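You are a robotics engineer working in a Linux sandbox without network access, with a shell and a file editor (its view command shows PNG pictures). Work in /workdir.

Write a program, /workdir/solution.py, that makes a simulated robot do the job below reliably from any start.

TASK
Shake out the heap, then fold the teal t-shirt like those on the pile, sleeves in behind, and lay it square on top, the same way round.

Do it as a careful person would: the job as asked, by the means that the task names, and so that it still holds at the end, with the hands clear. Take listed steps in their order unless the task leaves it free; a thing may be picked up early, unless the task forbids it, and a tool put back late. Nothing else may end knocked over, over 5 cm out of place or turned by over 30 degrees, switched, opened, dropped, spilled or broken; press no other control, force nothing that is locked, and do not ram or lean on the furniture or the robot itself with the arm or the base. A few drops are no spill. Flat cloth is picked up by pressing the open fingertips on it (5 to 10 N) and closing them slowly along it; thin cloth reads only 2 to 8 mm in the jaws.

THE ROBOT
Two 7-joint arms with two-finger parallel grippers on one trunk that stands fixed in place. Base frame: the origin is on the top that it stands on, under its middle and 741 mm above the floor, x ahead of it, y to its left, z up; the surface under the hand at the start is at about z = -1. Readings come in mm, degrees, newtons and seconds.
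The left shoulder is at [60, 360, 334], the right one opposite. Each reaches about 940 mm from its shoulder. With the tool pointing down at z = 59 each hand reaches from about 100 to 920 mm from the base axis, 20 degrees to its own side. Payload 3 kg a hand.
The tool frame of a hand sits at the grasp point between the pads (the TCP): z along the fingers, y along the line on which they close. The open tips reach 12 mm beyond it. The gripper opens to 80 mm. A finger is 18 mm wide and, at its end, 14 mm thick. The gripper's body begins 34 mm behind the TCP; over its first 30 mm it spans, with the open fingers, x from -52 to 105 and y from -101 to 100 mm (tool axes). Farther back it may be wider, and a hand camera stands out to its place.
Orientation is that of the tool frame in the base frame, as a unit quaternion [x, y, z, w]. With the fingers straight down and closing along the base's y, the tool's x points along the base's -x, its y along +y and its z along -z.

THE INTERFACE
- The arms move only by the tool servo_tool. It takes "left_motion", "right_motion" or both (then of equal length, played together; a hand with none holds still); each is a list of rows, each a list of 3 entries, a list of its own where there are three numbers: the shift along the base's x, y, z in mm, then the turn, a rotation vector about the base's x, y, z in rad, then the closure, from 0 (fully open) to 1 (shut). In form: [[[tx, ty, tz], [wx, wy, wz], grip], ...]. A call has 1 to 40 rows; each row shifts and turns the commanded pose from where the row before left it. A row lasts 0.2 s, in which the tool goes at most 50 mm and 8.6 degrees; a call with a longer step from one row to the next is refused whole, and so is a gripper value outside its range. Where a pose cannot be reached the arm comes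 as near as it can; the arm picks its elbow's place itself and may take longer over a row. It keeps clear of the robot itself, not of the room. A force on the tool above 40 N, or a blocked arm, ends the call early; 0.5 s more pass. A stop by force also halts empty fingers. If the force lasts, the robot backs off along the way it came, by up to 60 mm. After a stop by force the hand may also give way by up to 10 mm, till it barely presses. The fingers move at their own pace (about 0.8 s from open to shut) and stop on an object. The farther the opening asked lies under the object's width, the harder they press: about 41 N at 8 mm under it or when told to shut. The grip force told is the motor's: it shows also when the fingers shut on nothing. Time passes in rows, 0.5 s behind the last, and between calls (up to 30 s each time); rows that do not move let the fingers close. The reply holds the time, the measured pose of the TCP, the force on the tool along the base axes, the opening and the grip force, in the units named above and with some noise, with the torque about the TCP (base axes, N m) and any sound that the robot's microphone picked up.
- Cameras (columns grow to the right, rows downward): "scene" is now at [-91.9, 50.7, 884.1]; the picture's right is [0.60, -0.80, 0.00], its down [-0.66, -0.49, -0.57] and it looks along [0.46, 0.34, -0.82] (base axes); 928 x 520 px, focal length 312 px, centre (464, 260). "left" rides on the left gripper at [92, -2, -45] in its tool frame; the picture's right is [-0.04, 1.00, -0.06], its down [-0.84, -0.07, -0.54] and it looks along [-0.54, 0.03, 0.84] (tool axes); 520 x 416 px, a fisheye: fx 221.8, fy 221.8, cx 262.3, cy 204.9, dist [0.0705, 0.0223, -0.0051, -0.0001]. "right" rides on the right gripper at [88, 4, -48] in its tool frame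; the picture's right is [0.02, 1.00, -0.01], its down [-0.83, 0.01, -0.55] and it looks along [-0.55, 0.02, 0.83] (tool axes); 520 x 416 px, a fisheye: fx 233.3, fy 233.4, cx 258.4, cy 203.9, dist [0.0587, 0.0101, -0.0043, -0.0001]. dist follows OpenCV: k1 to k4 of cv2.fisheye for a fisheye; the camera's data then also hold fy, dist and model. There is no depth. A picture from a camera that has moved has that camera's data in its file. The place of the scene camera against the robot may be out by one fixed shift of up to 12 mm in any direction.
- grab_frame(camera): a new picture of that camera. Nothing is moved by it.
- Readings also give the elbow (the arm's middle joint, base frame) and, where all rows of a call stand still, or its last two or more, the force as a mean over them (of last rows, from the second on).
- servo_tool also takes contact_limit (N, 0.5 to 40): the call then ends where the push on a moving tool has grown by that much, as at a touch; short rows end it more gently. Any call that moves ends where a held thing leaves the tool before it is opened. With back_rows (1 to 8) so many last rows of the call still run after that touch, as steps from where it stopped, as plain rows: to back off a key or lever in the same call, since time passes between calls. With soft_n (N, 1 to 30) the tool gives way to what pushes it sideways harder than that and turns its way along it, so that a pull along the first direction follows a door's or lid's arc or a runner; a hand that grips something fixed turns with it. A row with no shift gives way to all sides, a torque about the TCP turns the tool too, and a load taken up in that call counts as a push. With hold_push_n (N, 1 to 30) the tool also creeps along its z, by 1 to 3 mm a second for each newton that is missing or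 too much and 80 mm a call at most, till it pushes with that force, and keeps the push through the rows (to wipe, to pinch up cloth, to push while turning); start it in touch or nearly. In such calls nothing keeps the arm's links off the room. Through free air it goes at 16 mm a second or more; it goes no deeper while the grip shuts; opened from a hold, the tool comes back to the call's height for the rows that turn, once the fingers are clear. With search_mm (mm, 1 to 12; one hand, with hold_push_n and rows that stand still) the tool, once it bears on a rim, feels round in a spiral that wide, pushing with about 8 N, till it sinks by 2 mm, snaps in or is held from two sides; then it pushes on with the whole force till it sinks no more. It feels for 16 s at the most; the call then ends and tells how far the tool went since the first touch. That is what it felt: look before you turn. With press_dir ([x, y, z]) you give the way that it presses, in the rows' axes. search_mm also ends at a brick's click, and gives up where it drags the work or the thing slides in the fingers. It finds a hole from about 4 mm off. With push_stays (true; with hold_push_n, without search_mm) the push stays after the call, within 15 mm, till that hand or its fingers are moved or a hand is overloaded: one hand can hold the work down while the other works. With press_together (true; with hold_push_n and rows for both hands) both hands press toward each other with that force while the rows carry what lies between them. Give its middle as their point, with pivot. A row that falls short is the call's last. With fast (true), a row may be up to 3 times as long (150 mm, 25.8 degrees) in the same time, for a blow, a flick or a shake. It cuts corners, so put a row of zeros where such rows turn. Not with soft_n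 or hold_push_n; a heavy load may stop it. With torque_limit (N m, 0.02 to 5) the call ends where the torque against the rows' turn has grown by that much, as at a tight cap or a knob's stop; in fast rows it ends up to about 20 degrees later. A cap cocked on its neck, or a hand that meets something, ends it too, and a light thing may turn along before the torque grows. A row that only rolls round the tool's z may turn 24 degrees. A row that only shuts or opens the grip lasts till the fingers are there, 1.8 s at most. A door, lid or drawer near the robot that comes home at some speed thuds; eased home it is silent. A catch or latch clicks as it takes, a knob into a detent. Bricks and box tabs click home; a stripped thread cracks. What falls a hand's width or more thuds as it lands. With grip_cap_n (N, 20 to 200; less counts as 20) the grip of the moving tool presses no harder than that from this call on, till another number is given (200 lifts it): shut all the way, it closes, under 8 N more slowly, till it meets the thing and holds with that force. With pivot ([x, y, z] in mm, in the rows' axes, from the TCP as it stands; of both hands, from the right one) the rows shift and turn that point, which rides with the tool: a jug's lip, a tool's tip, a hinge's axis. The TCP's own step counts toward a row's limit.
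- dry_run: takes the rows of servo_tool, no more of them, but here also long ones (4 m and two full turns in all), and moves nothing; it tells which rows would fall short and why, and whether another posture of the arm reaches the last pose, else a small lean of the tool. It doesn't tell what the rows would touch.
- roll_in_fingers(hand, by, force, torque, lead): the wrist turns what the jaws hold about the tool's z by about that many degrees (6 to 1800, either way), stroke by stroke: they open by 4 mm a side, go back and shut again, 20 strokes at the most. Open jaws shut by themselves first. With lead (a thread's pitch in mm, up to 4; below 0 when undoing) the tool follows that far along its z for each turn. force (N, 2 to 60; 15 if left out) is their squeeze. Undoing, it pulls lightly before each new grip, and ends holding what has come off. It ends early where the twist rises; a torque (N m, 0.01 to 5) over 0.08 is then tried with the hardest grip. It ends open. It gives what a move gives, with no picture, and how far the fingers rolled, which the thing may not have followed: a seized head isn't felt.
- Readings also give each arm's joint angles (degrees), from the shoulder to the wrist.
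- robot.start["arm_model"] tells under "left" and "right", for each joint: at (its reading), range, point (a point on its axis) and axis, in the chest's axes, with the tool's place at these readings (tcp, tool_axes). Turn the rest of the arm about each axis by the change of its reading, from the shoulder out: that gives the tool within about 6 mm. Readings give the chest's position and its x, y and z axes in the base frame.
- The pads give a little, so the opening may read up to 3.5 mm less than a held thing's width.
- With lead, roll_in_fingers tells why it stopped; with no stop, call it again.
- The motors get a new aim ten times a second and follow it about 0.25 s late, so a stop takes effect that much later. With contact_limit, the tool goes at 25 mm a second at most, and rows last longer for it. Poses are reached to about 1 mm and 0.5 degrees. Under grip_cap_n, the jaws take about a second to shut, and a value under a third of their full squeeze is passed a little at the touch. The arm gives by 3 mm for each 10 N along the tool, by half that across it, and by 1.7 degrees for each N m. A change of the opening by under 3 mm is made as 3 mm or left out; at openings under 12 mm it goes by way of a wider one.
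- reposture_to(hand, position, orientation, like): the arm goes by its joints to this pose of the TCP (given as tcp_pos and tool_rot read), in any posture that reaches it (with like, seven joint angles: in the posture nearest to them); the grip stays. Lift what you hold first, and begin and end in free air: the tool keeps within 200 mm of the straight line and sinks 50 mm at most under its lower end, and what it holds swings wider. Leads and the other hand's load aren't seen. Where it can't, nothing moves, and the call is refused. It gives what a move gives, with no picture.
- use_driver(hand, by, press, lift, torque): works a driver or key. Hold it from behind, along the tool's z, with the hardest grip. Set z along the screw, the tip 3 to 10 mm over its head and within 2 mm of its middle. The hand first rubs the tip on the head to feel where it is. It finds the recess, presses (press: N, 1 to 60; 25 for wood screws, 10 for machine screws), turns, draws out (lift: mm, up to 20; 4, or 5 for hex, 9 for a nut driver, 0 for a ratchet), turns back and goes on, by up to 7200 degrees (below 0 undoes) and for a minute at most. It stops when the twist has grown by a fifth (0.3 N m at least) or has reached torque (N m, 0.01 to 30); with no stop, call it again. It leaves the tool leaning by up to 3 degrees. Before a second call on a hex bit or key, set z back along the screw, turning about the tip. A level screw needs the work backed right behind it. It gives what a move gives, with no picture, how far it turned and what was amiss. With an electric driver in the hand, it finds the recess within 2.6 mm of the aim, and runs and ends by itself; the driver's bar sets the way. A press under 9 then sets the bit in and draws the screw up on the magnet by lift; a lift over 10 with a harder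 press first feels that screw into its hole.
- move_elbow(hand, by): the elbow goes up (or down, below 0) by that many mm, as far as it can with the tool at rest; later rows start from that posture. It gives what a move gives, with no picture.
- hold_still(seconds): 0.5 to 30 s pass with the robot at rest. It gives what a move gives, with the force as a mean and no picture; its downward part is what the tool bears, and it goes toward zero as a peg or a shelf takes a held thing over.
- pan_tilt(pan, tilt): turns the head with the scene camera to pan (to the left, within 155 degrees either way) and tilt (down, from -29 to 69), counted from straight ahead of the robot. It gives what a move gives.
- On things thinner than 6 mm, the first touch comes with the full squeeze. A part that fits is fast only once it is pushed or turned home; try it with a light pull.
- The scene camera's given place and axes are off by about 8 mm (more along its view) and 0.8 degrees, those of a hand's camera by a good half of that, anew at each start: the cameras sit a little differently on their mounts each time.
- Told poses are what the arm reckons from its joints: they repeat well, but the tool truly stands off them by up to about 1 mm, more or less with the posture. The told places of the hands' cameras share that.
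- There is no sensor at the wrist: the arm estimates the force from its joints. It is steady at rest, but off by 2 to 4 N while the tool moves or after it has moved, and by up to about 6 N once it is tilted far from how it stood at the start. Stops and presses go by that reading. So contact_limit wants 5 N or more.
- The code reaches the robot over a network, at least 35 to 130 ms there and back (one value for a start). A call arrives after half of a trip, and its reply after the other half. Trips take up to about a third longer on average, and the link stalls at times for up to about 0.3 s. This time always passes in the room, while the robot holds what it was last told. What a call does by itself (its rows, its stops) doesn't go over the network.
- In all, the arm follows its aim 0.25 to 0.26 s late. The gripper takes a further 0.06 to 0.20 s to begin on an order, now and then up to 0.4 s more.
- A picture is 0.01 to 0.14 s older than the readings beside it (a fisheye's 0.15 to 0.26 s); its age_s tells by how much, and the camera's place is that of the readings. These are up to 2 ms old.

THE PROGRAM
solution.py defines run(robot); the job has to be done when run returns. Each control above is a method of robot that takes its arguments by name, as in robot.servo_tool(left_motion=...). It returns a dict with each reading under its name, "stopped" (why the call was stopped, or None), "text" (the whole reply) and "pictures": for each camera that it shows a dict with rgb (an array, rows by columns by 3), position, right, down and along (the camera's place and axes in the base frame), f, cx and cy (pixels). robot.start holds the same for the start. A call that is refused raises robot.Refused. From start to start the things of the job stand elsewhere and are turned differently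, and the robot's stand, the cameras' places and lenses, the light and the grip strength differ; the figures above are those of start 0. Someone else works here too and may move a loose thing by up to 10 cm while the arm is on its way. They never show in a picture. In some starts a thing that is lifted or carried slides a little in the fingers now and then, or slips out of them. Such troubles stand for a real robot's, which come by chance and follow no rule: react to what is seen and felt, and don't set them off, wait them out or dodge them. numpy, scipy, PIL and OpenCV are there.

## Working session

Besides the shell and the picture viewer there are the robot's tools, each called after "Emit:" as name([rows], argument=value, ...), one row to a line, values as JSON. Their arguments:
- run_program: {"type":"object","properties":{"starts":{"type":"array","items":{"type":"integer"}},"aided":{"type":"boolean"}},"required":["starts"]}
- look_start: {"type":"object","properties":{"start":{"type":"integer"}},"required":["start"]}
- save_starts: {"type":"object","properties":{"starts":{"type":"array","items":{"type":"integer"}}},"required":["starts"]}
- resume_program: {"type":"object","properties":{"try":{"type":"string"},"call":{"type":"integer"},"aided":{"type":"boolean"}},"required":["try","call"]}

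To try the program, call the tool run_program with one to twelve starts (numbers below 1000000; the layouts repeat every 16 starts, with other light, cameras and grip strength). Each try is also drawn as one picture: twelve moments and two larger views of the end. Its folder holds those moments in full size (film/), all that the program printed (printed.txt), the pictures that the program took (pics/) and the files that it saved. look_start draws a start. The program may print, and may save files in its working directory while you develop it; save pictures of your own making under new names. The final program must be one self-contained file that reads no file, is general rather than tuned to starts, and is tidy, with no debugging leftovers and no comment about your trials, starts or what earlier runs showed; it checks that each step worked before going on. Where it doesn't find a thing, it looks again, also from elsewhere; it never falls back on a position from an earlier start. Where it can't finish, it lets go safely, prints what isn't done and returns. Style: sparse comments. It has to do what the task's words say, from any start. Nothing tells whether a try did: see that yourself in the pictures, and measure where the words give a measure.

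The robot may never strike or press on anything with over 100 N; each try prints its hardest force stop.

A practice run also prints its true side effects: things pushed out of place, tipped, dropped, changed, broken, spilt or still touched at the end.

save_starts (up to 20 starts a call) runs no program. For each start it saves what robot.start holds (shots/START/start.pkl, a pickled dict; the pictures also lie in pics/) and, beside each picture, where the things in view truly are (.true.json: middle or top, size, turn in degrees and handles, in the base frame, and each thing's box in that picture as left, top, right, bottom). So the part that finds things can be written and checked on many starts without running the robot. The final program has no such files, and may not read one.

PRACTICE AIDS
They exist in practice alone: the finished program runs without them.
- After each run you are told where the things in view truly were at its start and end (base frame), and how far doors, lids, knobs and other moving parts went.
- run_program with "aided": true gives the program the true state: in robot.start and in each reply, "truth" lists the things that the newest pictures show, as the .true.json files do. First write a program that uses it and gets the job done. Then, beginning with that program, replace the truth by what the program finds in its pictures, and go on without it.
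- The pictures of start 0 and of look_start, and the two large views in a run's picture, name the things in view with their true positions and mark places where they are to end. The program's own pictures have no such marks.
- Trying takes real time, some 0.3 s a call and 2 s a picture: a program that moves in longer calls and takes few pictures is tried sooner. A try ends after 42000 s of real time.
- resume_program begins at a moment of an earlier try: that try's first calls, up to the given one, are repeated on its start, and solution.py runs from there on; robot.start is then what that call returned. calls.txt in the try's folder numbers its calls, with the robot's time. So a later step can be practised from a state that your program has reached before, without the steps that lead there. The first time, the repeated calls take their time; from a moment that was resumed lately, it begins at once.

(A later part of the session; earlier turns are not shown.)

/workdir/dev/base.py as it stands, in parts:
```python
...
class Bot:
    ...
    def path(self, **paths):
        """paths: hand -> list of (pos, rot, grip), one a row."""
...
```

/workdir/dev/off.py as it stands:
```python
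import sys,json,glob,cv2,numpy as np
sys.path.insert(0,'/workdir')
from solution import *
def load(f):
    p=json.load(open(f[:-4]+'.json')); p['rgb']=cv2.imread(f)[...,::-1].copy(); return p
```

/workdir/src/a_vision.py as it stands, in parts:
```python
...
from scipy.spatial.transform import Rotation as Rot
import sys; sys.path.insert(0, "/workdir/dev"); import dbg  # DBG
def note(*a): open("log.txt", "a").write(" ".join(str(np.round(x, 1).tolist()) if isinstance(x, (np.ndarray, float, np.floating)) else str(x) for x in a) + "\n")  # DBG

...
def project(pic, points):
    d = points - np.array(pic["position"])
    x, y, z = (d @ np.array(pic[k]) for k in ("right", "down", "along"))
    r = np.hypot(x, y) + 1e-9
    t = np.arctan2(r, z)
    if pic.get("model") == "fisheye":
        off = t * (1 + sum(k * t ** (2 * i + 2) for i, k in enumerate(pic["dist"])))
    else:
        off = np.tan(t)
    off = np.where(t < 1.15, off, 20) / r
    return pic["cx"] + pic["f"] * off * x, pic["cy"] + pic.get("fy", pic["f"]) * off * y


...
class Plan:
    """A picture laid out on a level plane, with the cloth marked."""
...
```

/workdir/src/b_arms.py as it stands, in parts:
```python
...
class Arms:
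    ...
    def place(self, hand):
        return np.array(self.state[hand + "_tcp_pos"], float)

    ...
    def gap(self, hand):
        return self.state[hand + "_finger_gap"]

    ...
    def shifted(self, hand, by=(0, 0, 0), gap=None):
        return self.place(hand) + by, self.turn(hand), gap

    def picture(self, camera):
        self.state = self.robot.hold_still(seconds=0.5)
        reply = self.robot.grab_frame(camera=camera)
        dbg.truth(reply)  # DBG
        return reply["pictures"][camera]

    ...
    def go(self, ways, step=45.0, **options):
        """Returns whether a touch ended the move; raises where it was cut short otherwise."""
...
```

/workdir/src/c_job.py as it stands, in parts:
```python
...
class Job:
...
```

Emit:
run_program(starts=[160,161,162,163,164,165,166,167,169,170,173,175])

```text
start 160: the program ran to its end; ended at 285 s after 133 calls; force stops 0; side effects: none; picture: runs/083_start160/film.png
truly, at the start (base frame, mm): teal t-shirt middle [365.0, 460.0, 31.0], its own corners (two of the hem, then the upper outer ends) [[289.0, 437.0, 0.0], [357.0, 462.0, 0.0], [436.0, 376.0, 0.0], [294.0, 522.0, 0.0]], the middle of its top edge [451.0, 458.0, 4.0], 21% lying open; centre cap middle [239.0, 645.0, 18.0], turned 101.0 degrees; clock movement middle [296.0, 733.0, 31.0], turned -79.0 degrees; hour hand middle [192.0, 622.0, 16.0], turned -169.0 degrees; dial nut middle [227.0, 704.0, 16.0], turned 101.0 degrees; hour marker middle [158.0, 558.0, 15.0], turned 101.0 degrees; quarter marker middle [150.0, 598.0, 15.0], turned 101.0 degrees; clock parts board middle [214.0, 671.0, 8.0], turned -79.0 degrees; hour marker middle [143.0, 637.0, 15.0], turned 101.0 degrees; hour marker middle [117.0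, 550.0, 15.0], turned 101.0 degrees; rubber washer middle [216.0, 763.0, 15.0], turned 101.0 degrees; hour marker middle [135.0, 676.0, 15.0], turned 101.0 degrees; quarter marker middle [109.0, 590.0, 15.0], turned 101.0 degrees; minute hand middle [171.0, 733.0, 16.0], turned -169.0 degrees; quarter marker middle [128.0, 715.0, 15.0], turned 101.0 degrees; hour marker middle [120.0, 755.0, 15.0], turned 101.0 degrees
truly, at the end (base frame, mm): teal t-shirt middle [-88.0, 612.0, 41.0], its own corners (two of the hem, then the upper outer ends) [[-26.0, 707.0, 42.0], [7.0, 586.0, 44.0], [-80.0, 666.0, 28.0], [-59.0, 578.0, 35.0]], the middle of its top edge [13.0, 652.0, 39.0], 27% lying open; folded teal t-shirt middle [-76.0, 629.0, 22.0]; folded teal t-shirt middle [-73.0, 637.0, 7.0]; quarter marker middle [86.0, 708.0, 15.0], turned 101.0 degrees; hour marker middle [79.0, 747.0, 15.0], turned 101.0 degrees; hour marker middle [94.0, 668.0, 15.0], turned 101.0 degrees; hour marker middle [101.0, 629.0, 15.0], turned 101.0 degrees; quarter marker middle [109.0, 590.0, 15.0], turned 101.0 degrees; quarter marker middle [128.0, 715.0, 15.0], turned 101.0 degrees; hour marker middle [120.0, 755.0, 15.0], turned 101.0 degrees; hour marker middle [135.0, 676.0, 15.0], turned 101.0 degrees; hour marker middle [143.0, 637.0, 15.0], turned 101.0 degrees; hour marker middle [117.0, 550.0, 15.0], turned 101.0 degrees; quarter marker middle [150.0, 598.0, 15.0], turned 101.0 degrees; minute hand middle [171.0, 733.0, 16.0], turned -169.0 degrees; hour marker middle [158.0, 558.0, 15.0], turned 101.0 degrees
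The shirt lies folded on the pile.

start 161: the program ran to its end; ended at 1761 s after 828 calls; force stops 0; side effects: none; picture: runs/083_start161/film.png
truly, at the start (base frame, mm): teal t-shirt middle [388.0, 415.0, 27.0], its own corners (two of the hem, then the upper outer ends) [[314.0, 386.0, -4.0], [380.0, 416.0, -4.0], [465.0, 336.0, -4.0], [312.0, 471.0, -4.0]], the middle of its top edge [474.0, 419.0, 0.0], 21% lying open; hour marker middle [184.0, 540.0, 10.0], turned 96.0 degrees; centre cap middle [272.0, 620.0, 14.0], turned 96.0 degrees; hour hand middle [224.0, 600.0, 12.0], turned -174.0 degrees; quarter marker middle [180.0, 580.0, 10.0], turned 96.0 degrees; hour marker middle [143.0, 535.0, 10.0], turned 96.0 degrees; hour marker middle [176.0, 619.0, 10.0], turned 96.0 degrees; quarter marker middle [138.0, 575.0, 10.0], turned 96.0 degrees; dial nut middle [265.0, 680.0, 12.0], turned 96.0 degrees; clock parts board middle [249.0, 648.0, 3.0], turned -84.0 degrees; clock movement middle [336.0, 703.0, 26.0], turned -84.0 degrees; hour marker middle [134.0, 615.0, 10.0], turned 96.0 degrees; hour marker middle [171.0, 659.0, 10.0], turned 96.0 degrees; hour marker middle [129.0, 655.0, 10.0], turned 96.0 degrees; quarter marker middle [167.0, 699.0, 10.0], turned 96.0 degrees; rubber washer middle [259.0, 739.0, 11.0], turned 96.0 degrees
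truly, at the end (base frame, mm): teal t-shirt middle [317.0, 67.0, 4.0], its own corners (two of the hem, then the upper outer ends) [[287.0, 230.0, -3.0], [343.0, 170.0, 16.0], [226.0, -145.0, -2.0], [497.0, 175.0, -1.0]], the middle of its top edge [389.0, -42.0, -4.0], 58% lying open; folded teal t-shirt middle [-33.0, 568.0, 24.0]; clock parts board middle [249.0, 648.0, 3.0], turned -84.0 degrees
Setback in folding the first side: the shirt is not where it was
Setback in shaking out and halving the shirt: the hem did not come free
Setback in shaking out and halving the shirt: the collar and sleeves did not lie flat
Setback in shaking out and halving the shirt: the collar and sleeves did not lie flat
Setback in shaking out and halving the shirt: the collar and sleeves did not lie flat
Setback in shaking out and halving the shirt: the collar and sleeves did not lie flat
Setback in shaking out and halving the shirt: the collar and sleeves did not lie flat
Setback in shaking out and halving the shirt: the collar and sleeves did not lie flat
Setback in shaking out and halving the shirt: an arm fell short of its pose
Setback in shaking out and halving the shirt: an arm fell short of its pose
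Not done: shaking out and halving the shirt, folding the first side, folding the second side, laying it on the pile, squaring it, smoothing it

start 162: the program ran to its end; ended at 294 s after 138 calls; force stops 0; side effects: none; picture: runs/083_start162/film.png
truly, at the start (base frame, mm): teal t-shirt middle [291.0, 349.0, 30.0], its own corners (two of the hem, then the upper outer ends) [[216.0, 376.0, 0.0], [286.0, 356.0, 0.0], [298.0, 239.0, -1.0], [271.0, 442.0, -1.0]], the middle of its top edge [359.0, 296.0, 3.0], 21% lying open; centre cap middle [288.0, 632.0, 17.0], turned 90.0 degrees; hour hand middle [238.0, 618.0, 15.0], turned 180.0 degrees; hour marker middle [191.0, 562.0, 14.0], turned 90.0 degrees; clock movement middle [361.0, 707.0, 30.0], turned -90.0 degrees; dial nut middle [288.0, 692.0, 16.0], turned 90.0 degrees; quarter marker middle [191.0, 602.0, 14.0], turned 90.0 degrees; clock parts board middle [268.0, 662.0, 7.0], turned -90.0 degrees; hour marker middle [192.0, 642.0, 14.0], turned 90.0 degrees; hour marker middle [149.0, 563.0, 14.0], turned 90.0 degrees
truly, at the end (base frame, mm): teal t-shirt middle [-33.0, 632.0, 40.0], its own corners (two of the hem, then the upper outer ends) [[52.0, 685.0, 37.0], [39.0, 577.0, 41.0], [-19.0, 680.0, 28.0], [-13.0, 598.0, 35.0]], the middle of its top edge [72.0, 621.0, 37.0], 24% lying open; folded teal t-shirt middle [-18.0, 632.0, 21.0]; folded teal t-shirt middle [-12.0, 638.0, 6.0]; hour marker middle [150.0, 683.0, 14.0], turned 90.0 degrees; hour marker middle [150.0, 643.0, 14.0], turned 90.0 degrees; quarter marker middle [150.0, 723.0, 14.0], turned 90.0 degrees; quarter marker middle [149.0, 603.0, 14.0], turned 90.0 degrees; hour marker middle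 [150.0, 763.0, 14.0], turned 90.0 degrees; hour marker middle [149.0, 563.0, 14.0], turned 90.0 degrees; hour marker middle [192.0, 682.0, 14.0], turned 90.0 degrees; hour marker middle [192.0, 642.0, 14.0], turned 90.0 degrees; quarter marker middle [192.0, 722.0, 14.0], turned 90.0 degrees; yellow towel middle [354.0, -324.0, 18.0], its own corners [[253.0, -294.0, 7.0], [317.0, -385.0, -1.0], [452.0, -307.0, -1.0], [293.0, -256.0, -1.0]], 19% lying open; quarter marker middle [191.0, 602.0, 14.0], turned 90.0 degrees; hour marker middle [192.0, 762.0, 14.0], turned 90.0 degrees; hour marker middle [191.0, 562.0, 14.0], turned 90.0 degrees
The shirt lies folded on the pile.

start 163: the program ran to its end; ended at 982 s after 446 calls; force stops 0; side effects: none; picture: runs/083_start163/film.png
truly, at the start (base frame, mm): teal t-shirt middle [516.0, 381.0, 27.0], its own corners (two of the hem, then the upper outer ends) [[438.0, 365.0, -3.0], [509.0, 383.0, -3.0], [579.0, 290.0, -4.0], [451.0, 449.0, -4.0]], the middle of its top edge [602.0, 370.0, 0.0], 21% lying open; hour marker middle [348.0, 582.0, 11.0], turned 92.0 degrees; quarter marker middle [347.0, 622.0, 11.0], turned 92.0 degrees; hour marker middle [306.0, 581.0, 11.0], turned 92.0 degrees; hour hand middle [392.0, 639.0, 12.0], turned -178.0 degrees; centre cap middle [442.0, 655.0, 14.0], turned 92.0 degrees; quarter marker middle [305.0, 621.0, 11.0], turned 92.0 degrees; hour marker middle [346.0, 662.0, 11.0], turned 92.0 degrees; hour marker middle [304.0, 661.0, 11.0], turned 92.0 degrees; clock parts board middle [421.0, 684.0, 4.0], turned -88.0 degrees; hour marker middle [345.0, 702.0, 11.0], turned 92.0 degrees; dial nut middle [440.0, 715.0, 13.0], turned 92.0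 degrees; hour marker middle [303.0, 701.0, 11.0], turned 92.0 degrees; quarter marker middle [343.0, 742.0, 11.0], turned 92.0 degrees; clock movement middle [513.0, 732.0, 27.0], turned -88.0 degrees; quarter marker middle [301.0, 741.0, 11.0], turned 92.0 degrees
truly, at the end (base frame, mm): teal t-shirt middle [121.0, 662.0, 32.0], its own corners (two of the hem, then the upper outer ends) [[217.0, 694.0, 38.0], [200.0, 580.0, 37.0], [164.0, 707.0, 25.0], [137.0, 836.0, 8.0]], the middle of its top edge [229.0, 623.0, 34.0], 34% lying open; hour marker middle [304.0, 661.0, 11.0], turned 92.0 degrees; quarter marker middle [305.0, 621.0, 11.0], turned 92.0 degrees; hour marker middle [303.0, 701.0, 11.0], turned 92.0 degrees; quarter marker middle [301.0, 741.0, 11.0], turned 92.0 degrees; hour marker middle [306.0, 581.0, 11.0], turned 92.0 degrees; hour marker middle [300.0, 781.0, 11.0], turned 92.0 degrees; hour marker middle [346.0, 662.0, 11.0], turned 92.0 degrees; quarter marker middle [347.0, 622.0, 11.0], turned 92.0 degrees; hour marker middle [345.0, 702.0, 11.0], turned 92.0 degrees; quarter marker middle [343.0, 742.0, 11.0], turned 92.0 degrees; hour marker middle [348.0, 582.0, 11.0], turned 92.0 degrees; hour hand middle [392.0, 639.0, 12.0], turned -178.0 degrees; yellow towel middle [449.0, -322.0, 20.0], its own corners [[353.0, -278.0, 17.0], [408.0, -383.0, -4.0], [548.0, -312.0, -4.0], [392.0, -252.0, -4.0]], 19% lying open; clock parts board middle [421.0, 684.0, 4.0], turned -88.0 degrees; minute hand middle [389.0, 752.0, 12.0], turned -178.0 degrees
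Setback in smoothing it: the shirt does not lie square on the pile
Setback in shaking out and halving the shirt: the fingers closed on nothing
Setback in shaking out and halving the shirt: the fingers closed on nothing
Setback in shaking out and halving the shirt: the fingers closed on nothing
Setback in shaking out and halving the shirt: the fingers closed on nothing
Setback in shaking out and halving the shirt: the fingers closed on nothing
Setback in shaking out and halving the shirt: the fingers closed on nothing
Setback in shaking out and halving the shirt: the fingers closed on nothing
Setback in shaking out and halving the shirt: the fingers closed on nothing
Setback in shaking out and halving the shirt: the fingers closed on nothing
Not done: shaking out and halving the shirt, folding the first side, folding the second side, laying it on the pile, squaring it, smoothing it

start 164: the program ran to its end; ended at 287 s after 133 calls; force stops 0; side effects: none; picture: runs/083_start164/film.png
truly, at the start (base frame, mm): teal t-shirt middle [388.0, 273.0, 24.0], its own corners (two of the hem, then the upper outer ends) [[312.0, 253.0, -6.0], [381.0, 276.0, -6.0], [456.0, 186.0, -6.0], [320.0, 338.0, -6.0]], the middle of its top edge [475.0, 268.0, -2.0], 21% lying open; hour marker middle [367.0, 541.0, 8.0], turned 82.0 degrees; hour marker middle [373.0, 581.0, 8.0], turned 82.0 degrees; hour marker middle [326.0, 547.0, 8.0], turned 82.0 degrees; hour marker middle [331.0, 587.0, 8.0], turned 82.0 degrees; quarter marker middle [361.0, 502.0, 8.0], turned 82.0 degrees; quarter marker middle [379.0, 620.0, 8.0], turned 82.0 degrees; hour hand middle [409.0, 511.0, 10.0], turned 172.0 degrees; quarter marker middle [320.0, 508.0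, 8.0], turned 82.0 degrees; quarter marker middle [337.0, 626.0, 8.0], turned 82.0 degrees; centre cap middle [461.0, 518.0, 12.0], turned 82.0 degrees; clock parts board middle [445.0, 550.0, 1.0], turned -98.0 degrees; hour marker middle [356.0, 462.0, 8.0], turned 82.0 degrees; minute hand middle [425.0, 622.0, 10.0], turned 172.0 degrees; dial nut middle [469.0, 577.0, 10.0], turned 82.0 degrees; hour marker middle [384.0, 660.0, 8.0], turned 82.0 degrees
truly, at the end (base frame, mm): teal t-shirt middle [147.0, 557.0, 34.0], its own corners (two of the hem, then the upper outer ends) [[229.0, 615.0, 34.0], [232.0, 494.0, 33.0], [176.0, 591.0, 21.0], [161.0, 511.0, 29.0]], the middle of its top edge [251.0, 548.0, 31.0], 25% lying open; folded teal t-shirt middle [158.0, 562.0, 16.0]; folded teal t-shirt middle [165.0, 569.0, 0.0]; hour marker middle [331.0, 587.0, 8.0], turned 82.0 degrees; quarter marker middle [337.0, 626.0, 8.0], turned 82.0 degrees; hour marker middle [326.0, 547.0, 8.0], turned 82.0 degrees; hour marker middle [343.0, 666.0, 8.0], turned 82.0 degrees; quarter marker middle [320.0, 508.0, 8.0], turned 82.0 degrees; hour marker middle [373.0, 581.0, 8.0], turned 82.0 degrees; quarter marker middle [379.0, 620.0, 8.0], turned 82.0 degrees; hour marker middle [314.0, 468.0, 8.0], turned 82.0 degrees; hour marker middle [367.0, 541.0, 8.0], turned 82.0 degrees; yellow towel middle [392.0, -436.0, 17.0], its own corners [[301.0, -385.0, 14.0], [347.0, -494.0, -7.0], [492.0, -435.0, -7.0], [341.0, -362.0, -7.0]], 19% lying open; quarter marker middle [361.0, 502.0, 8.0], turned 82.0 degrees; hour marker middle [356.0, 462.0, 8.0], turned 82.0 degrees; minute hand middle [425.0, 622.0, 10.0], turned 172.0 degrees
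The shirt lies folded on the pile.

start 165: the program ran to its end; ended at 290 s after 135 calls; force stops 0; side effects: none; picture: runs/083_start165/film.png
truly, at the start (base frame, mm): teal t-shirt middle [483.0, 270.0, 25.0], its own corners (two of the hem, then the upper outer ends) [[409.0, 297.0, -5.0], [478.0, 276.0, -5.0], [489.0, 160.0, -5.0], [463.0, 362.0, -5.0]], the middle of its top edge [551.0, 216.0, -1.0], 20% lying open; hour marker middle [347.0, 450.0, 9.0], turned 83.0 degrees; hour marker middle [305.0, 455.0, 9.0], turned 83.0 degrees; quarter marker middle [351.0, 490.0, 9.0], turned 83.0 degrees; quarter marker middle [310.0, 495.0, 9.0], turned 83.0 degrees; hour hand middle [399.0, 499.0, 11.0], turned 173.0 degrees; hour marker middle [356.0, 529.0, 9.0], turned 83.0 degrees; hour marker middle [315.0, 534.0, 9.0], turned 83.0 degrees; centre cap middle [450.0, 508.0, 12.0], turned 83.0 degrees; hour marker middle [361.0, 569.0, 9.0], turned 83.0 degrees; hour marker middle [319.0, 574.0, 9.0], turned 83.0 degrees; clock parts board middle [434.0, 540.0, 2.0], turned -97.0 degrees; dial nut middle [458.0, 567.0, 11.0], turned 83.0 degrees; quarter marker middle [366.0, 609.0, 9.0], turned 83.0 degrees; quarter marker middle [324.0, 614.0, 9.0], turned 83.0 degrees; minute hand middle [413.0, 612.0, 11.0], turned 173.0 degrees
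truly, at the end (base frame, mm): teal t-shirt middle [135.0, 551.0, 35.0], its own corners (two of the hem, then the upper outer ends) [[228.0, 594.0, 37.0], [183.0, 465.0, 40.0], [172.0, 591.0, 22.0], [144.0, 505.0, 32.0]], the middle of its top edge [247.0, 530.0, 34.0], 28% lying open; folded teal t-shirt middle [145.0, 555.0, 17.0]; hour marker middle [319.0, 574.0, 9.0], turned 83.0 degrees; quarter marker middle [324.0, 614.0, 9.0], turned 83.0 degrees; hour marker middle [315.0, 534.0, 9.0], turned 83.0 degrees; hour marker middle [329.0, 653.0, 9.0], turned 83.0 degrees; quarter marker middle [310.0, 495.0, 9.0], turned 83.0 degrees; hour marker middle [361.0, 569.0, 9.0], turned 83.0 degrees; quarter marker middle [366.0, 609.0, 9.0], turned 83.0 degrees; hour marker middle [305.0, 455.0, 9.0], turned 83.0 degrees; hour marker middle [356.0, 529.0, 9.0], turned 83.0 degrees; yellow towel middle [403.0, -448.0, 18.0], its own corners [[310.0, -398.0, 15.0], [359.0, -506.0, -6.0], [503.0, -444.0, -6.0], [350.0, -375.0, -6.0]], 19% lying open; quarter marker middle [351.0, 490.0, 9.0], turned 83.0 degrees; hour marker middle [347.0, 450.0, 9.0], turned 83.0 degrees; minute hand middle [413.0, 612.0, 11.0], turned 173.0 degrees; hour hand middle [399.0, 499.0, 11.0], turned 173.0 degrees
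The shirt lies folded on the pile.

start 166: the program ran to its end; ended at 281 s after 134 calls; force stops 0; side effects: none; picture: runs/083_start166/film.png
truly, at the start (base frame, mm): teal t-shirt middle [467.0, 244.0, 26.0], its own corners (two of the hem, then the upper outer ends) [[388.0, 254.0, -5.0], [461.0, 248.0, -5.0], [497.0, 137.0, -5.0], [428.0, 330.0, -5.0]], the middle of its top edge [545.0, 205.0, -1.0], 21% lying open; quarter marker middle [320.0, 491.0, 10.0], turned 86.0 degrees; hour marker middle [318.0, 451.0, 10.0], turned 86.0 degrees; hour marker middle [323.0, 531.0, 10.0], turned 86.0 degrees; hour hand middle [367.0, 503.0, 11.0], turned 176.0 degrees; quarter marker middle [279.0, 493.0, 10.0], turned 86.0 degrees; hour marker middle [276.0, 453.0, 10.0], turned 86.0 degrees; hour marker middle [281.0, 533.0, 10.0], turned 86.0 degrees; centre cap middle [418.0, 514.0, 13.0], turned 86.0 degrees; hour marker middle [326.0, 570.0, 10.0], turned 86.0 degrees; hour marker middle [284.0, 573.0, 10.0], turned 86.0 degrees; clock parts board middle [400.0, 546.0, 3.0], turned -94.0 degrees; dial nut middle [422.0, 574.0, 11.0], turned 86.0 degrees; quarter marker middle [328.0, 610.0, 10.0], turned 86.0 degrees; quarter marker middle [286.0, 613.0, 10.0], turned 86.0 degrees; minute hand middle [375.0, 616.0, 11.0], turned 176.0 degrees
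truly, at the end (base frame, mm): teal t-shirt middle [83.0, 604.0, 34.0], its own corners (two of the hem, then the upper outer ends) [[174.0, 646.0, 35.0], [167.0, 538.0, 32.0], [93.0, 640.0, 22.0], [109.0, 546.0, 30.0]], the middle of its top edge [188.0, 603.0, 36.0], 25% lying open; folded teal t-shirt middle [107.0, 609.0, 17.0]; folded teal t-shirt middle [112.0, 616.0, 2.0]; hour marker middle [289.0, 653.0, 10.0], turned 86.0 degrees; quarter marker middle [286.0, 613.0, 10.0], turned 86.0 degrees; hour marker middle [284.0, 573.0, 10.0], turned 86.0 degrees; hour marker middle [281.0, 533.0, 10.0], turned 86.0 degrees; yellow towel middle [426.0, -442.0, 18.0], its own corners [[331.0, -398.0, 16.0], [386.0, -503.0, -5.0], [526.0, -432.0, -5.0], [370.0, -372.0, -5.0]], 19% lying open; hour marker middle [331.0, 650.0, 10.0], turned 86.0 degrees; quarter marker middle [328.0, 610.0, 10.0], turned 86.0 degrees; hour marker middle [326.0, 570.0, 10.0], turned 86.0 degrees; quarter marker middle [279.0, 493.0, 10.0], turned 86.0 degrees; hour marker middle [323.0, 531.0, 10.0], turned 86.0 degrees; hour marker middle [276.0, 453.0, 10.0], turned 86.0 degrees; minute hand middle [375.0, 616.0, 11.0], turned 176.0 degrees; quarter marker middle [320.0, 491.0, 10.0], turned 86.0 degrees
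The shirt lies folded on the pile.

start 167: the program ran to its end; ended at 301 s after 144 calls; force stops 0; side effects: none; picture: runs/083_start167/film.png
truly, at the start (base frame, mm): teal t-shirt middle [375.0, 449.0, 28.0], its own corners (two of the hem, then the upper outer ends) [[299.0, 426.0, -2.0], [367.0, 451.0, -2.0], [446.0, 365.0, -3.0], [304.0, 511.0, -3.0]], the middle of its top edge [462.0, 447.0, 2.0], 21% lying open; centre cap middle [300.0, 717.0, 15.0], turned 96.0 degrees; hour marker middle [212.0, 636.0, 12.0], turned 96.0 degrees; hour hand middle [252.0, 697.0, 13.0], turned -174.0 degrees; quarter marker middle [208.0, 676.0, 12.0], turned 96.0 degrees; clock movement middle [364.0, 799.0, 28.0], turned -84.0 degrees; dial nut middle [293.0, 776.0, 14.0], turned 96.0 degrees; hour marker middle [170.0, 632.0, 12.0], turned 96.0 degrees
truly, at the end (base frame, mm): teal t-shirt middle [-30.0, 687.0, 38.0], its own corners (two of the hem, then the upper outer ends) [[62.0, 751.0, 37.0], [51.0, 654.0, 39.0], [-23.0, 738.0, 25.0], [-21.0, 661.0, 35.0]], the middle of its top edge [70.0, 691.0, 36.0], 24% lying open; folded teal t-shirt middle [-10.0, 686.0, 19.0]; folded teal t-shirt middle [-5.0, 692.0, 4.0]; hour marker middle [157.0, 751.0, 12.0], turned 96.0 degrees; quarter marker middle [152.0, 791.0, 12.0], turned 96.0 degrees; hour marker middle [161.0, 711.0, 12.0], turned 96.0 degrees; hour marker middle [148.0, 830.0, 12.0], turned 96.0 degrees; quarter marker middle [166.0, 671.0, 12.0], turned 96.0 degrees; hour marker middle [170.0, 632.0, 12.0], turned 96.0 degrees; hour marker middle [199.0, 756.0, 12.0], turned 96.0 degrees; quarter marker middle [194.0, 795.0, 12.0], turned 96.0 degrees; hour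 marker middle [203.0, 716.0, 12.0], turned 96.0 degrees; hour marker middle [190.0, 835.0, 12.0], turned 96.0 degrees; quarter marker middle [208.0, 676.0, 12.0], turned 96.0 degrees; hour marker middle [212.0, 636.0, 12.0], turned 96.0 degrees; minute hand middle [239.0, 809.0, 13.0], turned -174.0 degrees
The shirt lies folded on the pile.

start 169: the program ran to its end; ended at 293 s after 134 calls; force stops 0; side effects: none; picture: runs/083_start169/film.png
truly, at the start (base frame, mm): teal t-shirt middle [447.0, 231.0, 32.0], its own corners (two of the hem, then the upper outer ends) [[370.0, 250.0, 1.0], [442.0, 237.0, 1.0], [465.0, 123.0, 1.0], [417.0, 321.0, 1.0]], the middle of its top edge [520.0, 185.0, 5.0], 20% lying open; centre cap middle [383.0, 494.0, 19.0], turned 82.0 degrees; clock movement middle [466.0, 557.0, 32.0], turned -98.0 degrees; dial nut middle [392.0, 553.0, 17.0], turned 82.0 degrees; hour hand middle [332.0, 487.0, 17.0], turned 172.0 degrees; rubber washer middle [401.0, 612.0, 16.0], turned 82.0 degrees; clock parts board middle [368.0, 526.0, 9.0], turned -98.0 degrees; minute hand middle [348.0, 599.0, 17.0], turned 172.0 degrees; hour marker middle [290.0, 518.0, 16.0], turned 82.0 degrees; hour marker middle [295.0, 557.0, 16.0], turned 82.0 degrees; quarter marker middle [284.0, 478.0, 16.0], turned 82.0 degrees; quarter marker middle [301.0, 597.0, 16.0], turned 82.0 degrees; hour marker middle [278.0, 439.0, 16.0], turned 82.0 degrees; hour marker middle [307.0, 636.0, 16.0], turned 82.0 degrees; hour marker middle [248.0, 524.0, 16.0], turned 82.0 degrees; hour marker middle [254.0, 563.0, 16.0], turned 82.0 degrees
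truly, at the end (base frame, mm): teal t-shirt middle [56.0, 570.0, 43.0], its own corners (two of the hem, then the upper outer ends) [[156.0, 605.0, 44.0], [106.0, 500.0, 47.0], [100.0, 618.0, 28.0], [67.0, 531.0, 38.0]], the middle of its top edge [161.0, 536.0, 40.0], 26% lying open; folded teal t-shirt middle [74.0, 568.0, 24.0]; folded teal t-shirt middle [81.0, 573.0, 8.0]; quarter marker middle [260.0, 603.0, 16.0], turned 82.0 degrees; hour marker middle [266.0, 643.0, 16.0], turned 82.0 degrees; hour marker middle [254.0, 563.0, 16.0], turned 82.0 degrees; hour marker middle [248.0, 524.0, 16.0], turned 82.0 degrees; yellow towel middle [313.0, -460.0, 24.0], its own corners [[221.0, -408.0, 22.0], [268.0, -517.0, 1.0], [413.0, -459.0, 1.0], [262.0, -386.0, 1.0]], 19% lying open; quarter marker middle [242.0, 484.0, 16.0], turned 82.0 degrees; quarter marker middle [301.0, 597.0, 16.0], turned 82.0 degrees; hour marker middle [307.0, 636.0, 16.0], turned 82.0 degrees; hour marker middle [295.0, 557.0, 16.0], turned 82.0 degrees; hour marker middle [290.0, 518.0, 16.0], turned 82.0 degrees; hour marker middle [236.0, 445.0, 16.0], turned 82.0 degrees; quarter marker middle [284.0, 478.0, 16.0], turned 82.0 degrees; minute hand middle [348.0, 599.0, 17.0], turned 172.0 degrees
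The shirt lies folded on the pile.

start 170: the program ran to its end; ended at 314 s after 139 calls; force stops 0; side effects: none; picture: runs/083_start170/film.png
truly, at the start (base frame, mm): teal t-shirt middle [332.0, 378.0, 22.0], its own corners (two of the hem, then the upper outer ends) [[256.0, 353.0, -9.0], [324.0, 380.0, -9.0], [405.0, 295.0, -9.0], [259.0, 438.0, -9.0]], the middle of its top edge [418.0, 377.0, -5.0], 21% lying open; centre cap middle [214.0, 629.0, 9.0], turned 98.0 degrees; clock movement middle [275.0, 713.0, 22.0], turned -82.0 degrees; dial nut middle [205.0, 688.0, 7.0], turned 98.0 degrees; hour hand middle [167.0, 607.0, 7.0], turned -172.0 degrees
truly, at the end (base frame, mm): teal t-shirt middle [-107.0, 652.0, 31.0], its own corners (two of the hem, then the upper outer ends) [[-31.0, 701.0, 29.0], [-31.0, 606.0, 30.0], [-96.0, 705.0, 21.0], [-85.0, 624.0, 23.0]], the middle of its top edge [-2.0, 670.0, 30.0], 26% lying open; folded teal t-shirt middle [-93.0, 653.0, 13.0]; folded teal t-shirt middle [-88.0, 660.0, -2.0]; hour marker middle [59.0, 737.0, 6.0], turned 98.0 degrees; quarter marker middle [65.0, 697.0, 6.0], turned 98.0 degrees; hour marker middle [70.0, 658.0, 6.0], turned 98.0 degrees; hour marker middle [76.0, 618.0, 6.0], turned 98.0 degrees; hour marker middle [100.0, 743.0, 6.0], turned 98.0 degrees; quarter marker middle [106.0, 703.0, 6.0], turned 98.0 degrees; hour marker middle [112.0, 664.0, 6.0], turned 98.0 degrees; quarter marker middle [82.0, 578.0, 6.0], turned 98.0 degrees; hour marker middle [118.0, 624.0, 6.0], turned 98.0 degrees; yellow towel middle [424.0, -305.0, 14.0], its own corners [[321.0, -281.0, 12.0], [397.0, -373.0, -9.0], [520.0, -274.0, -9.0], [354.0, -248.0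, -9.0]], 19% lying open; hour marker middle [88.0, 539.0, 6.0], turned 98.0 degrees; minute hand middle [150.0, 719.0, 7.0], turned -172.0 degrees; quarter marker middle [124.0, 585.0, 6.0], turned 98.0 degrees
The shirt lies folded on the pile.

start 173: the program ran to its end; ended at 298 s after 138 calls; force stops 0; side effects: none; picture: runs/083_start173/film.png
truly, at the start (base frame, mm): teal t-shirt middle [387.0, 326.0, 28.0], its own corners (two of the hem, then the upper outer ends) [[309.0, 343.0, -2.0], [381.0, 332.0, -2.0], [407.0, 218.0, -3.0], [355.0, 415.0, -3.0]], the middle of its top edge [461.0, 282.0, 1.0], 21% lying open; centre cap middle [366.0, 610.0, 15.0], turned 83.0 degrees; hour marker middle [262.0, 551.0, 12.0], turned 83.0 degrees; hour hand middle [314.0, 601.0, 13.0], turned 173.0 degrees; quarter marker middle [267.0, 591.0, 12.0], turned 83.0 degrees; hour marker middle [221.0, 556.0, 12.0], turned 83.0 degrees; dial nut middle [373.0, 669.0, 14.0], turned 83.0 degrees; hour marker middle [272.0, 631.0, 12.0], turned 83.0 degrees; quarter marker middle [225.0, 596.0, 12.0], turned 83.0 degrees; clock parts board middle [349.0, 642.0, 5.0], turned -97.0 degrees; clock movement middle [447.0, 676.0, 28.0], turned -97.0 degrees; hour marker middle [230.0, 636.0, 12.0], turned 83.0 degrees; hour marker middle [276.0, 670.0, 12.0], turned 83.0 degrees
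truly, at the end (base frame, mm): teal t-shirt middle [55.0, 636.0, 38.0], its own corners (two of the hem, then the upper outer ends) [[160.0, 682.0, 37.0], [132.0, 581.0, 30.0], [97.0, 672.0, 30.0], [64.0, 592.0, 31.0]], the middle of its top edge [160.0, 623.0, 39.0], 26% lying open; hour marker middle [234.0, 675.0, 12.0], turned 83.0 degrees; hour marker middle [230.0, 636.0, 12.0], turned 83.0 degrees; quarter marker middle [239.0, 715.0, 12.0], turned 83.0 degrees; quarter marker middle [225.0, 596.0, 12.0], turned 83.0 degrees; hour marker middle [244.0, 755.0, 12.0], turned 83.0 degrees; hour marker middle [221.0, 556.0, 12.0], turned 83.0 degrees; hour marker middle [276.0, 670.0, 12.0], turned 83.0 degrees; hour marker middle [272.0, 631.0, 12.0], turned 83.0 degrees; quarter marker middle [281.0, 710.0, 12.0], turned 83.0 degrees; yellow towel middle [325.0, -346.0, 19.0], its own corners [[231.0, -298.0, 16.0], [282.0, -404.0, -3.0], [425.0, -341.0, -3.0], [272.0, -273.0, -3.0]], 19% lying open; quarter marker middle [267.0, 591.0, 12.0], turned 83.0 degrees; hour marker middle [285.0, 750.0, 12.0], turned 83.0 degrees; hour marker middle [262.0, 551.0, 12.0], turned 83.0 degrees; hour hand middle [314.0, 601.0, 13.0], turned 173.0 degrees; minute hand middle [327.0, 714.0, 13.0], turned 173.0 degrees
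The shirt lies folded on the pile.

start 175: the program ran to its end; ended at 324 s after 149 calls; force stops 0; side effects: none; picture: runs/083_start175/film.png
truly, at the start (base frame, mm): teal t-shirt middle [418.0, 235.0, 30.0], its own corners (two of the hem, then the upper outer ends) [[339.0, 243.0, -1.0], [412.0, 239.0, -1.0], [451.0, 129.0, -1.0], [376.0, 319.0, -1.0]], the middle of its top edge [497.0, 199.0, 3.0], 21% lying open; rubber washer middle [379.0, 569.0, 14.0], turned 82.0 degrees; minute hand middle [327.0, 554.0, 15.0], turned 172.0 degrees; dial nut middle [371.0, 509.0, 15.0], turned 82.0 degrees; hour marker middle [286.0, 592.0, 14.0], turned 82.0 degrees; quarter marker middle [280.0, 552.0, 14.0], turned 82.0 degrees; clock movement middle [446.0, 514.0, 30.0], turned -98.0 degrees; hour marker middle [275.0, 512.0, 14.0], turned 82.0 degrees; centre cap middle [363.0, 450.0, 17.0], turned 82.0 degrees; hour marker middle [244.0, 597.0, 14.0], turned 82.0 degrees; clock parts board middle [347.0, 482.0, 7.0], turned -98.0 degrees; quarter marker middle [239.0, 558.0, 14.0], turned 82.0 degrees; hour hand middle [312.0, 442.0, 15.0], turned 172.0 degrees; hour marker middle [269.0, 473.0, 14.0], turned 82.0 degrees; hour marker middle [233.0, 518.0, 14.0], turned 82.0 degrees; hour marker middle [228.0, 478.0, 14.0], turned 82.0 degrees
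truly, at the end (base frame, mm): teal t-shirt middle [45.0, 562.0, 39.0], its own corners (two of the hem, then the upper outer ends) [[141.0, 599.0, 39.0], [145.0, 505.0, 36.0], [89.0, 609.0, 27.0], [59.0, 519.0, 34.0]], the middle of its top edge [153.0, 550.0, 38.0], 27% lying open; folded teal t-shirt middle [60.0, 569.0, 21.0]; folded teal t-shirt middle [67.0, 575.0, 5.0]; hour marker middle [244.0, 597.0, 14.0], turned 82.0 degrees; quarter marker middle [239.0, 558.0, 14.0], turned 82.0 degrees; hour marker middle [233.0, 518.0, 14.0], turned 82.0 degrees; yellow towel middle [280.0, -487.0, 22.0], its own corners [[189.0, -433.0, 20.0], [234.0, -543.0, -1.0], [380.0, -487.0, -1.0], [230.0, -412.0, -1.0]], 19% lying open; hour marker middle [228.0, 478.0, 14.0], turned 82.0 degrees; hour marker middle [286.0, 592.0, 14.0], turned 82.0 degrees; quarter marker middle [280.0, 552.0, 14.0], turned 82.0 degrees; hour marker middle [275.0, 512.0, 14.0], turned 82.0 degrees; quarter marker middle [222.0, 439.0, 14.0], turned 82.0 degrees; hour marker middle [269.0, 473.0, 14.0], turned 82.0 degrees; hour marker middle [217.0, 399.0, 14.0], turned 82.0 degrees; minute hand middle [327.0, 554.0, 15.0], turned 172.0 degrees; quarter marker middle [264.0, 433.0, 14.0], turned 82.0 degrees
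The shirt lies folded on the pile.
```

```bash
cd /workdir; python3 dev/ev.py 083 4
```

```text
160 pile 209x180 thick 17 print [ -4. -11.] shown 0.97 extent [-120. -107.] [103.  84.]
162 pile 209x183 thick 23 print [7. 3.] shown 0.93 extent [-111.  -89.] [104.  85.]
163 pile 211x184 thick 15 print [  3. -18.] shown 0.97 extent [-111.  -96.] [120. 174.]
164 pile 211x184 thick 22 print [ 7. -7.] shown 0.90 extent [-110. -101.] [107.  83.]
165 pile 211x184 thick 19 print [11. -5.] shown 0.97 extent [-118. -106.] [115.  94.]
166 pile 208x179 thick 15 print [-8.  8.] shown 0.99 extent [-119. -100.] [101.  90.]
167 pile 208x181 thick 18 print [-12.  -1.] shown 0.96 extent [-112.  -82.] [101.  90.]
169 pile 212x183 thick 23 print [-3. -7.] shown 0.98 extent [-120.  -97.] [109.  85.]
170 pile 210x181 thick 19 print [ 1. -2.] shown 0.96 extent [-113.  -88.] [106.  97.]
173 pile 210x184 thick 19 print [-1.  7.] shown 0.99 extent [-108.  -90.] [111.  97.]
175 pile 212x183 thick 19 print [ -3. -12.] shown 0.99 extent [-118. -105.] [110.  86.]
```

View /tmp/a.png

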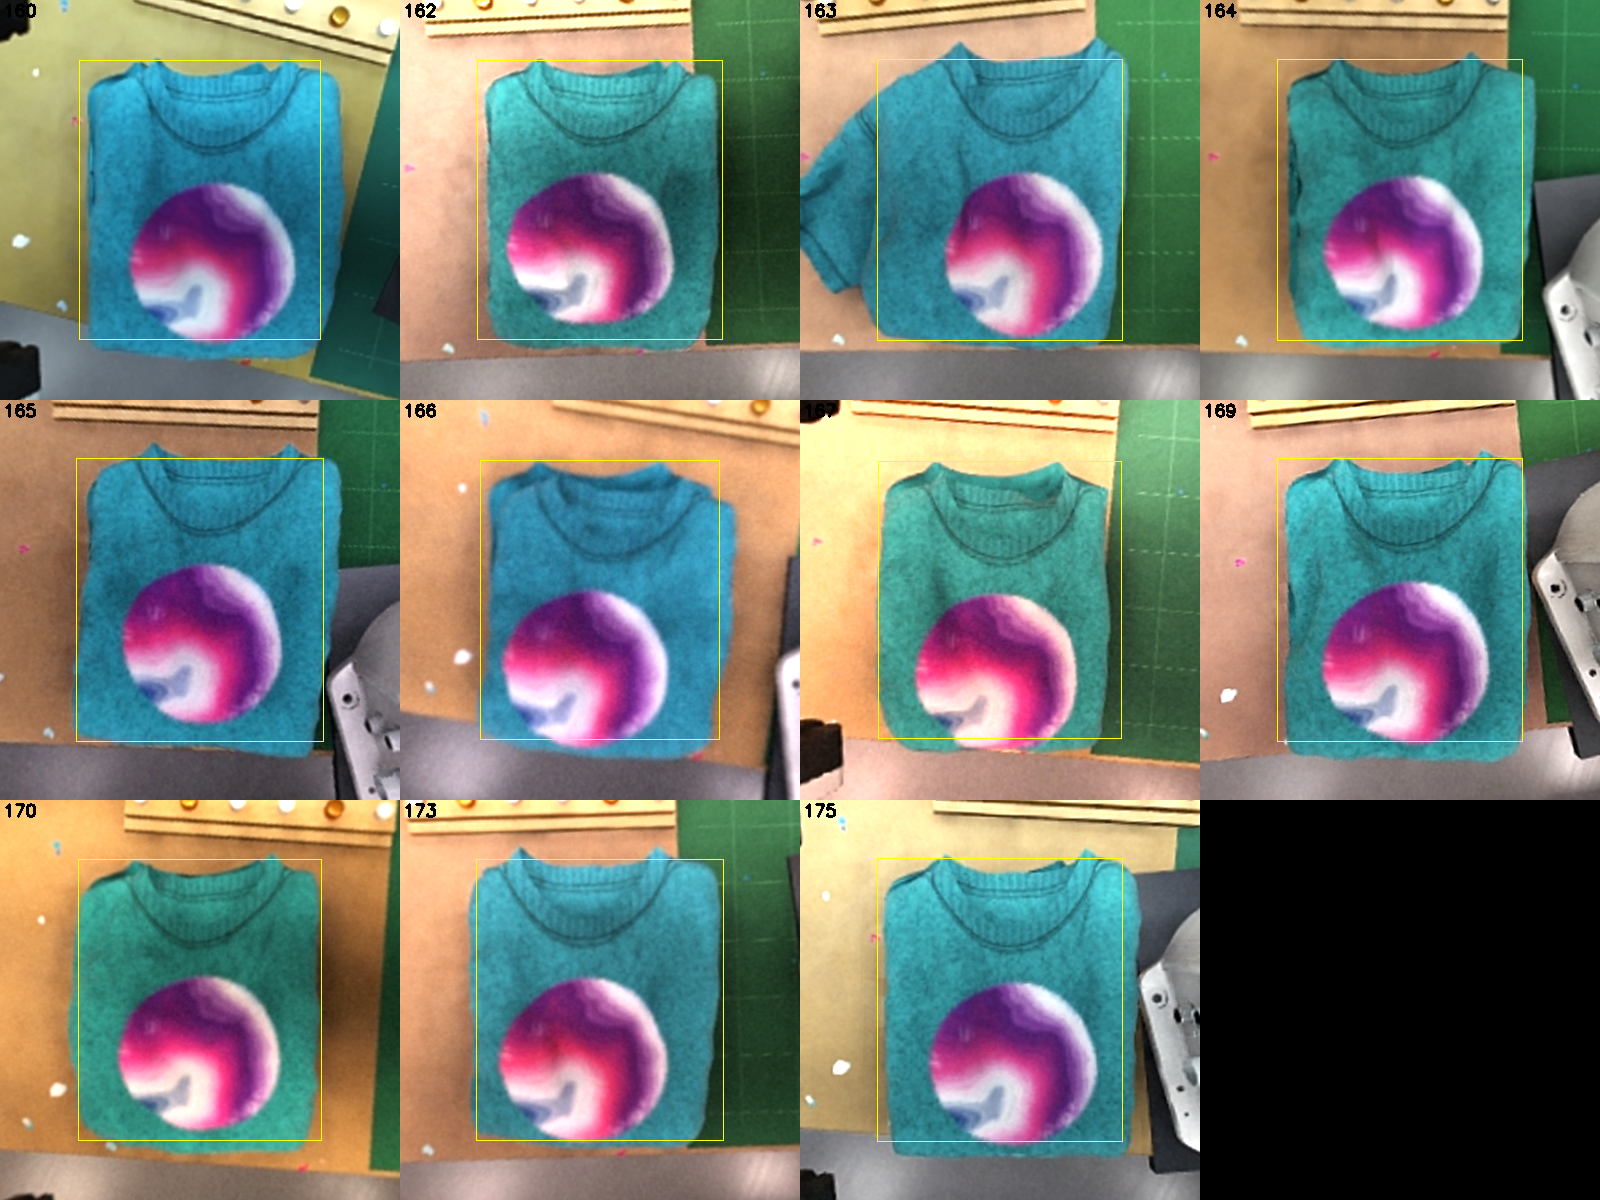

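```bash
cd /workdir && cat > dev/seq.py <<'E'
# seq.py RUNDIR from to cols width [all]: plan views of the right hand's pictures
import sys,os,re; sys.path.insert(0,'/workdir/dev')
from off import *
ims=[]; w=int(sys.argv[5])
for d in sys.argv[1].split(','):
  for f in sorted(glob.glob(f'/workdir/runs/{d}/pics/*_right.png')):
    n=int(os.path.basename(f).split('_')[0]); p=load(f)
    if not int(sys.argv[2])<=n<=int(sys.argv[3]) or (p['position'][2]<350 and len(sys.argv)<7): continue
    pl=Plan(p,8,(400,60),320)
    im=cv2.resize(pl.rgb[::-1,::-1,::-1],(w,w),interpolation=cv2.INTER_AREA)
    im=np.clip(im*np.clip(170/np.percentile(im[...,1],90),1,2.5),0,255).astype('u1')
    cv2.putText(im,d[-3:]+':%d'%n,(3,w-6),0,.45,(255,255,255),1); ims.append(im)
c=int(sys.argv[4])
while len(ims)%c: ims.append(ims[0]*0)
cv2.imwrite('/tmp/a.png',np.vstack([np.hstack(ims[i:i+c]) for i in range(0,len(ims),c)]))
E
python3 dev/seq.py 083_start161,083_start163 55 130 5 310 all
```

```text
(no output)
```

View /tmp/a.png

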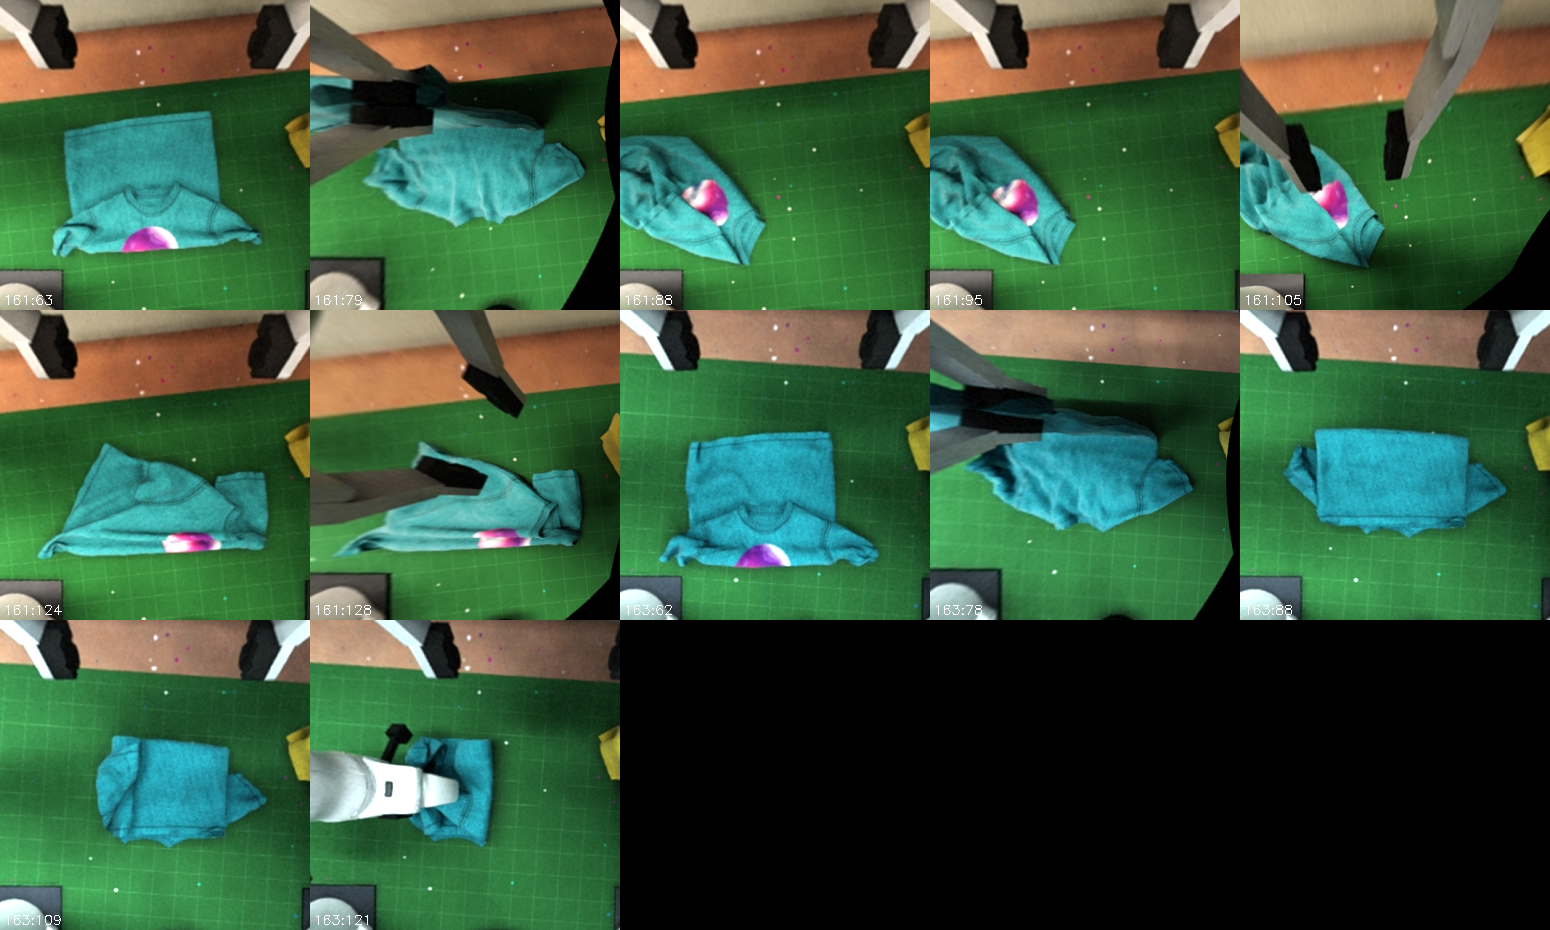

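```bash
cd /workdir && sed -n '60,80p' runs/083_start161/calls.txt | awk '{printf "%s:%s:%s ", $1,$2,substr($4,1,4)}'; echo; sed -n '68,90p' runs/083_start163/calls.txt | awk '{printf "%s:%s:%s ", $1,$2,substr($4,1,4)}'; echo; ls runs/083_start161/film runs/083_start163/film | tr '\n' ' '; cat /tmp/tail_place.py | head -40
```

```text
60:133.8:hold 61:133.9:grab 62:136.4:serv 63:137.7:serv 64:139.4:serv 65:143.7:serv 66:145.4:repo 67:148.5:serv 68:149.6:hold 69:149.7:grab 70:151.1:serv 71:151.9:serv 72:153.2:serv 73:154.0:serv 74:155.1:hold 75:155.2:grab 76:159.0:serv 77:161.6:serv 78:162.7:hold 79:162.8:grab 80:164.9:serv 
68:144.4:grab 69:148.3:serv 70:151.2:serv 71:154.4:serv 72:156.9:serv 73:158.1:serv 74:159.7:serv 75:165.2:serv 76:167.5:repo 77:168.6:hold 78:168.6:grab 79:170.4:serv 80:171.5:hold 81:171.6:grab 82:174.9:serv 83:179.2:serv 84:180.3:hold 85:180.3:grab 86:184.3:serv 87:189.8:serv 88:193.0:serv 89:195.7:serv 90:197.4:serv 
runs/083_start161/film: 00_0s.png 01_55s.png 02_117s.png 03_226s.png 04_347s.png 05_539s.png 06_773s.png 07_888s.png 08_1073s.png 09_1312s.png 10_1566s.png 11_1761s.png  runs/083_start163/film: 00_0s.png 01_37s.png 02_84s.png 03_113s.png 04_160s.png 05_226s.png 06_320s.png 07_448s.png 08_629s.png 09_743s.png 10_878s.png 11_982s.png 

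def run(robot):
    j = Job(robot); arms = j.arms
    L = open("/workdir/runs/066_start%d/log.txt" % dbg.START).read().splitlines()
    j.table = float([l for l in L if l.startswith("survey")][0].split()[1])
    v = [float(x) for x in re.findall(r"-?\d+\.\d+", [l for l in L if l.startswith("pile ")][-1])]
    j.art = np.array(v[:2]); j.pile = Frame(v[2:4], v[4]); j.long, j.wide, j.pile_top = v[5:8]; j.side = np.sign(j.pile.local(SHOULDER["left"])[1])
    arms.asked["left"] = 0
    dbg.FRAME[:] = j.pile.origin, j.pile.angle
    def way(*stops):
        return {"left": [j.on_pile(0.07 * out - 2, out, *rest) for out, *rest in stops]}
    def snap():
        dbg.truth(arms.state)
        robot.grab_frame(camera="left")
    arms.go(way((-81, 142, 60), (-81, 125, 60), (-68, 117, 60), (-46, 112, 60), (-21, 102, 58), (4, 85, 52), (19, 67, 45)))
    arms.go({"left": [arms.shifted("left", gap=40)]}); dbg.truth(arms.state)
    arms.go(way((135, 150, 45)), step=149, fast=True); snap()
```

```bash
cd /workdir && cat > /tmp/tail.py <<'E'

def run(robot):
    j = Job(robot); arms = j.arms
    def snap():
        arms.picture("left"); note("gap", arms.gap("left"), arms.place("left"), arms.state["left_contact_force"])
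    robot.grab_frame(camera="scene"); robot.grab_frame(camera="right")
    snap()
    arms.go({"left": [arms.shifted("left", gap=80)]}); snap()
    arms.go({"left": [arms.shifted("left", (0, 0, 40))]}); snap()
    arms.go({"left": [arms.shifted("left", (0, 0, 140))]}, step=149, fast=True); snap()
    robot.grab_frame(camera="right")
E
cat src/a_vision.py src/b_arms.py src/c_job.py /tmp/tail.py > solution.py
```

```text
(no output)
```

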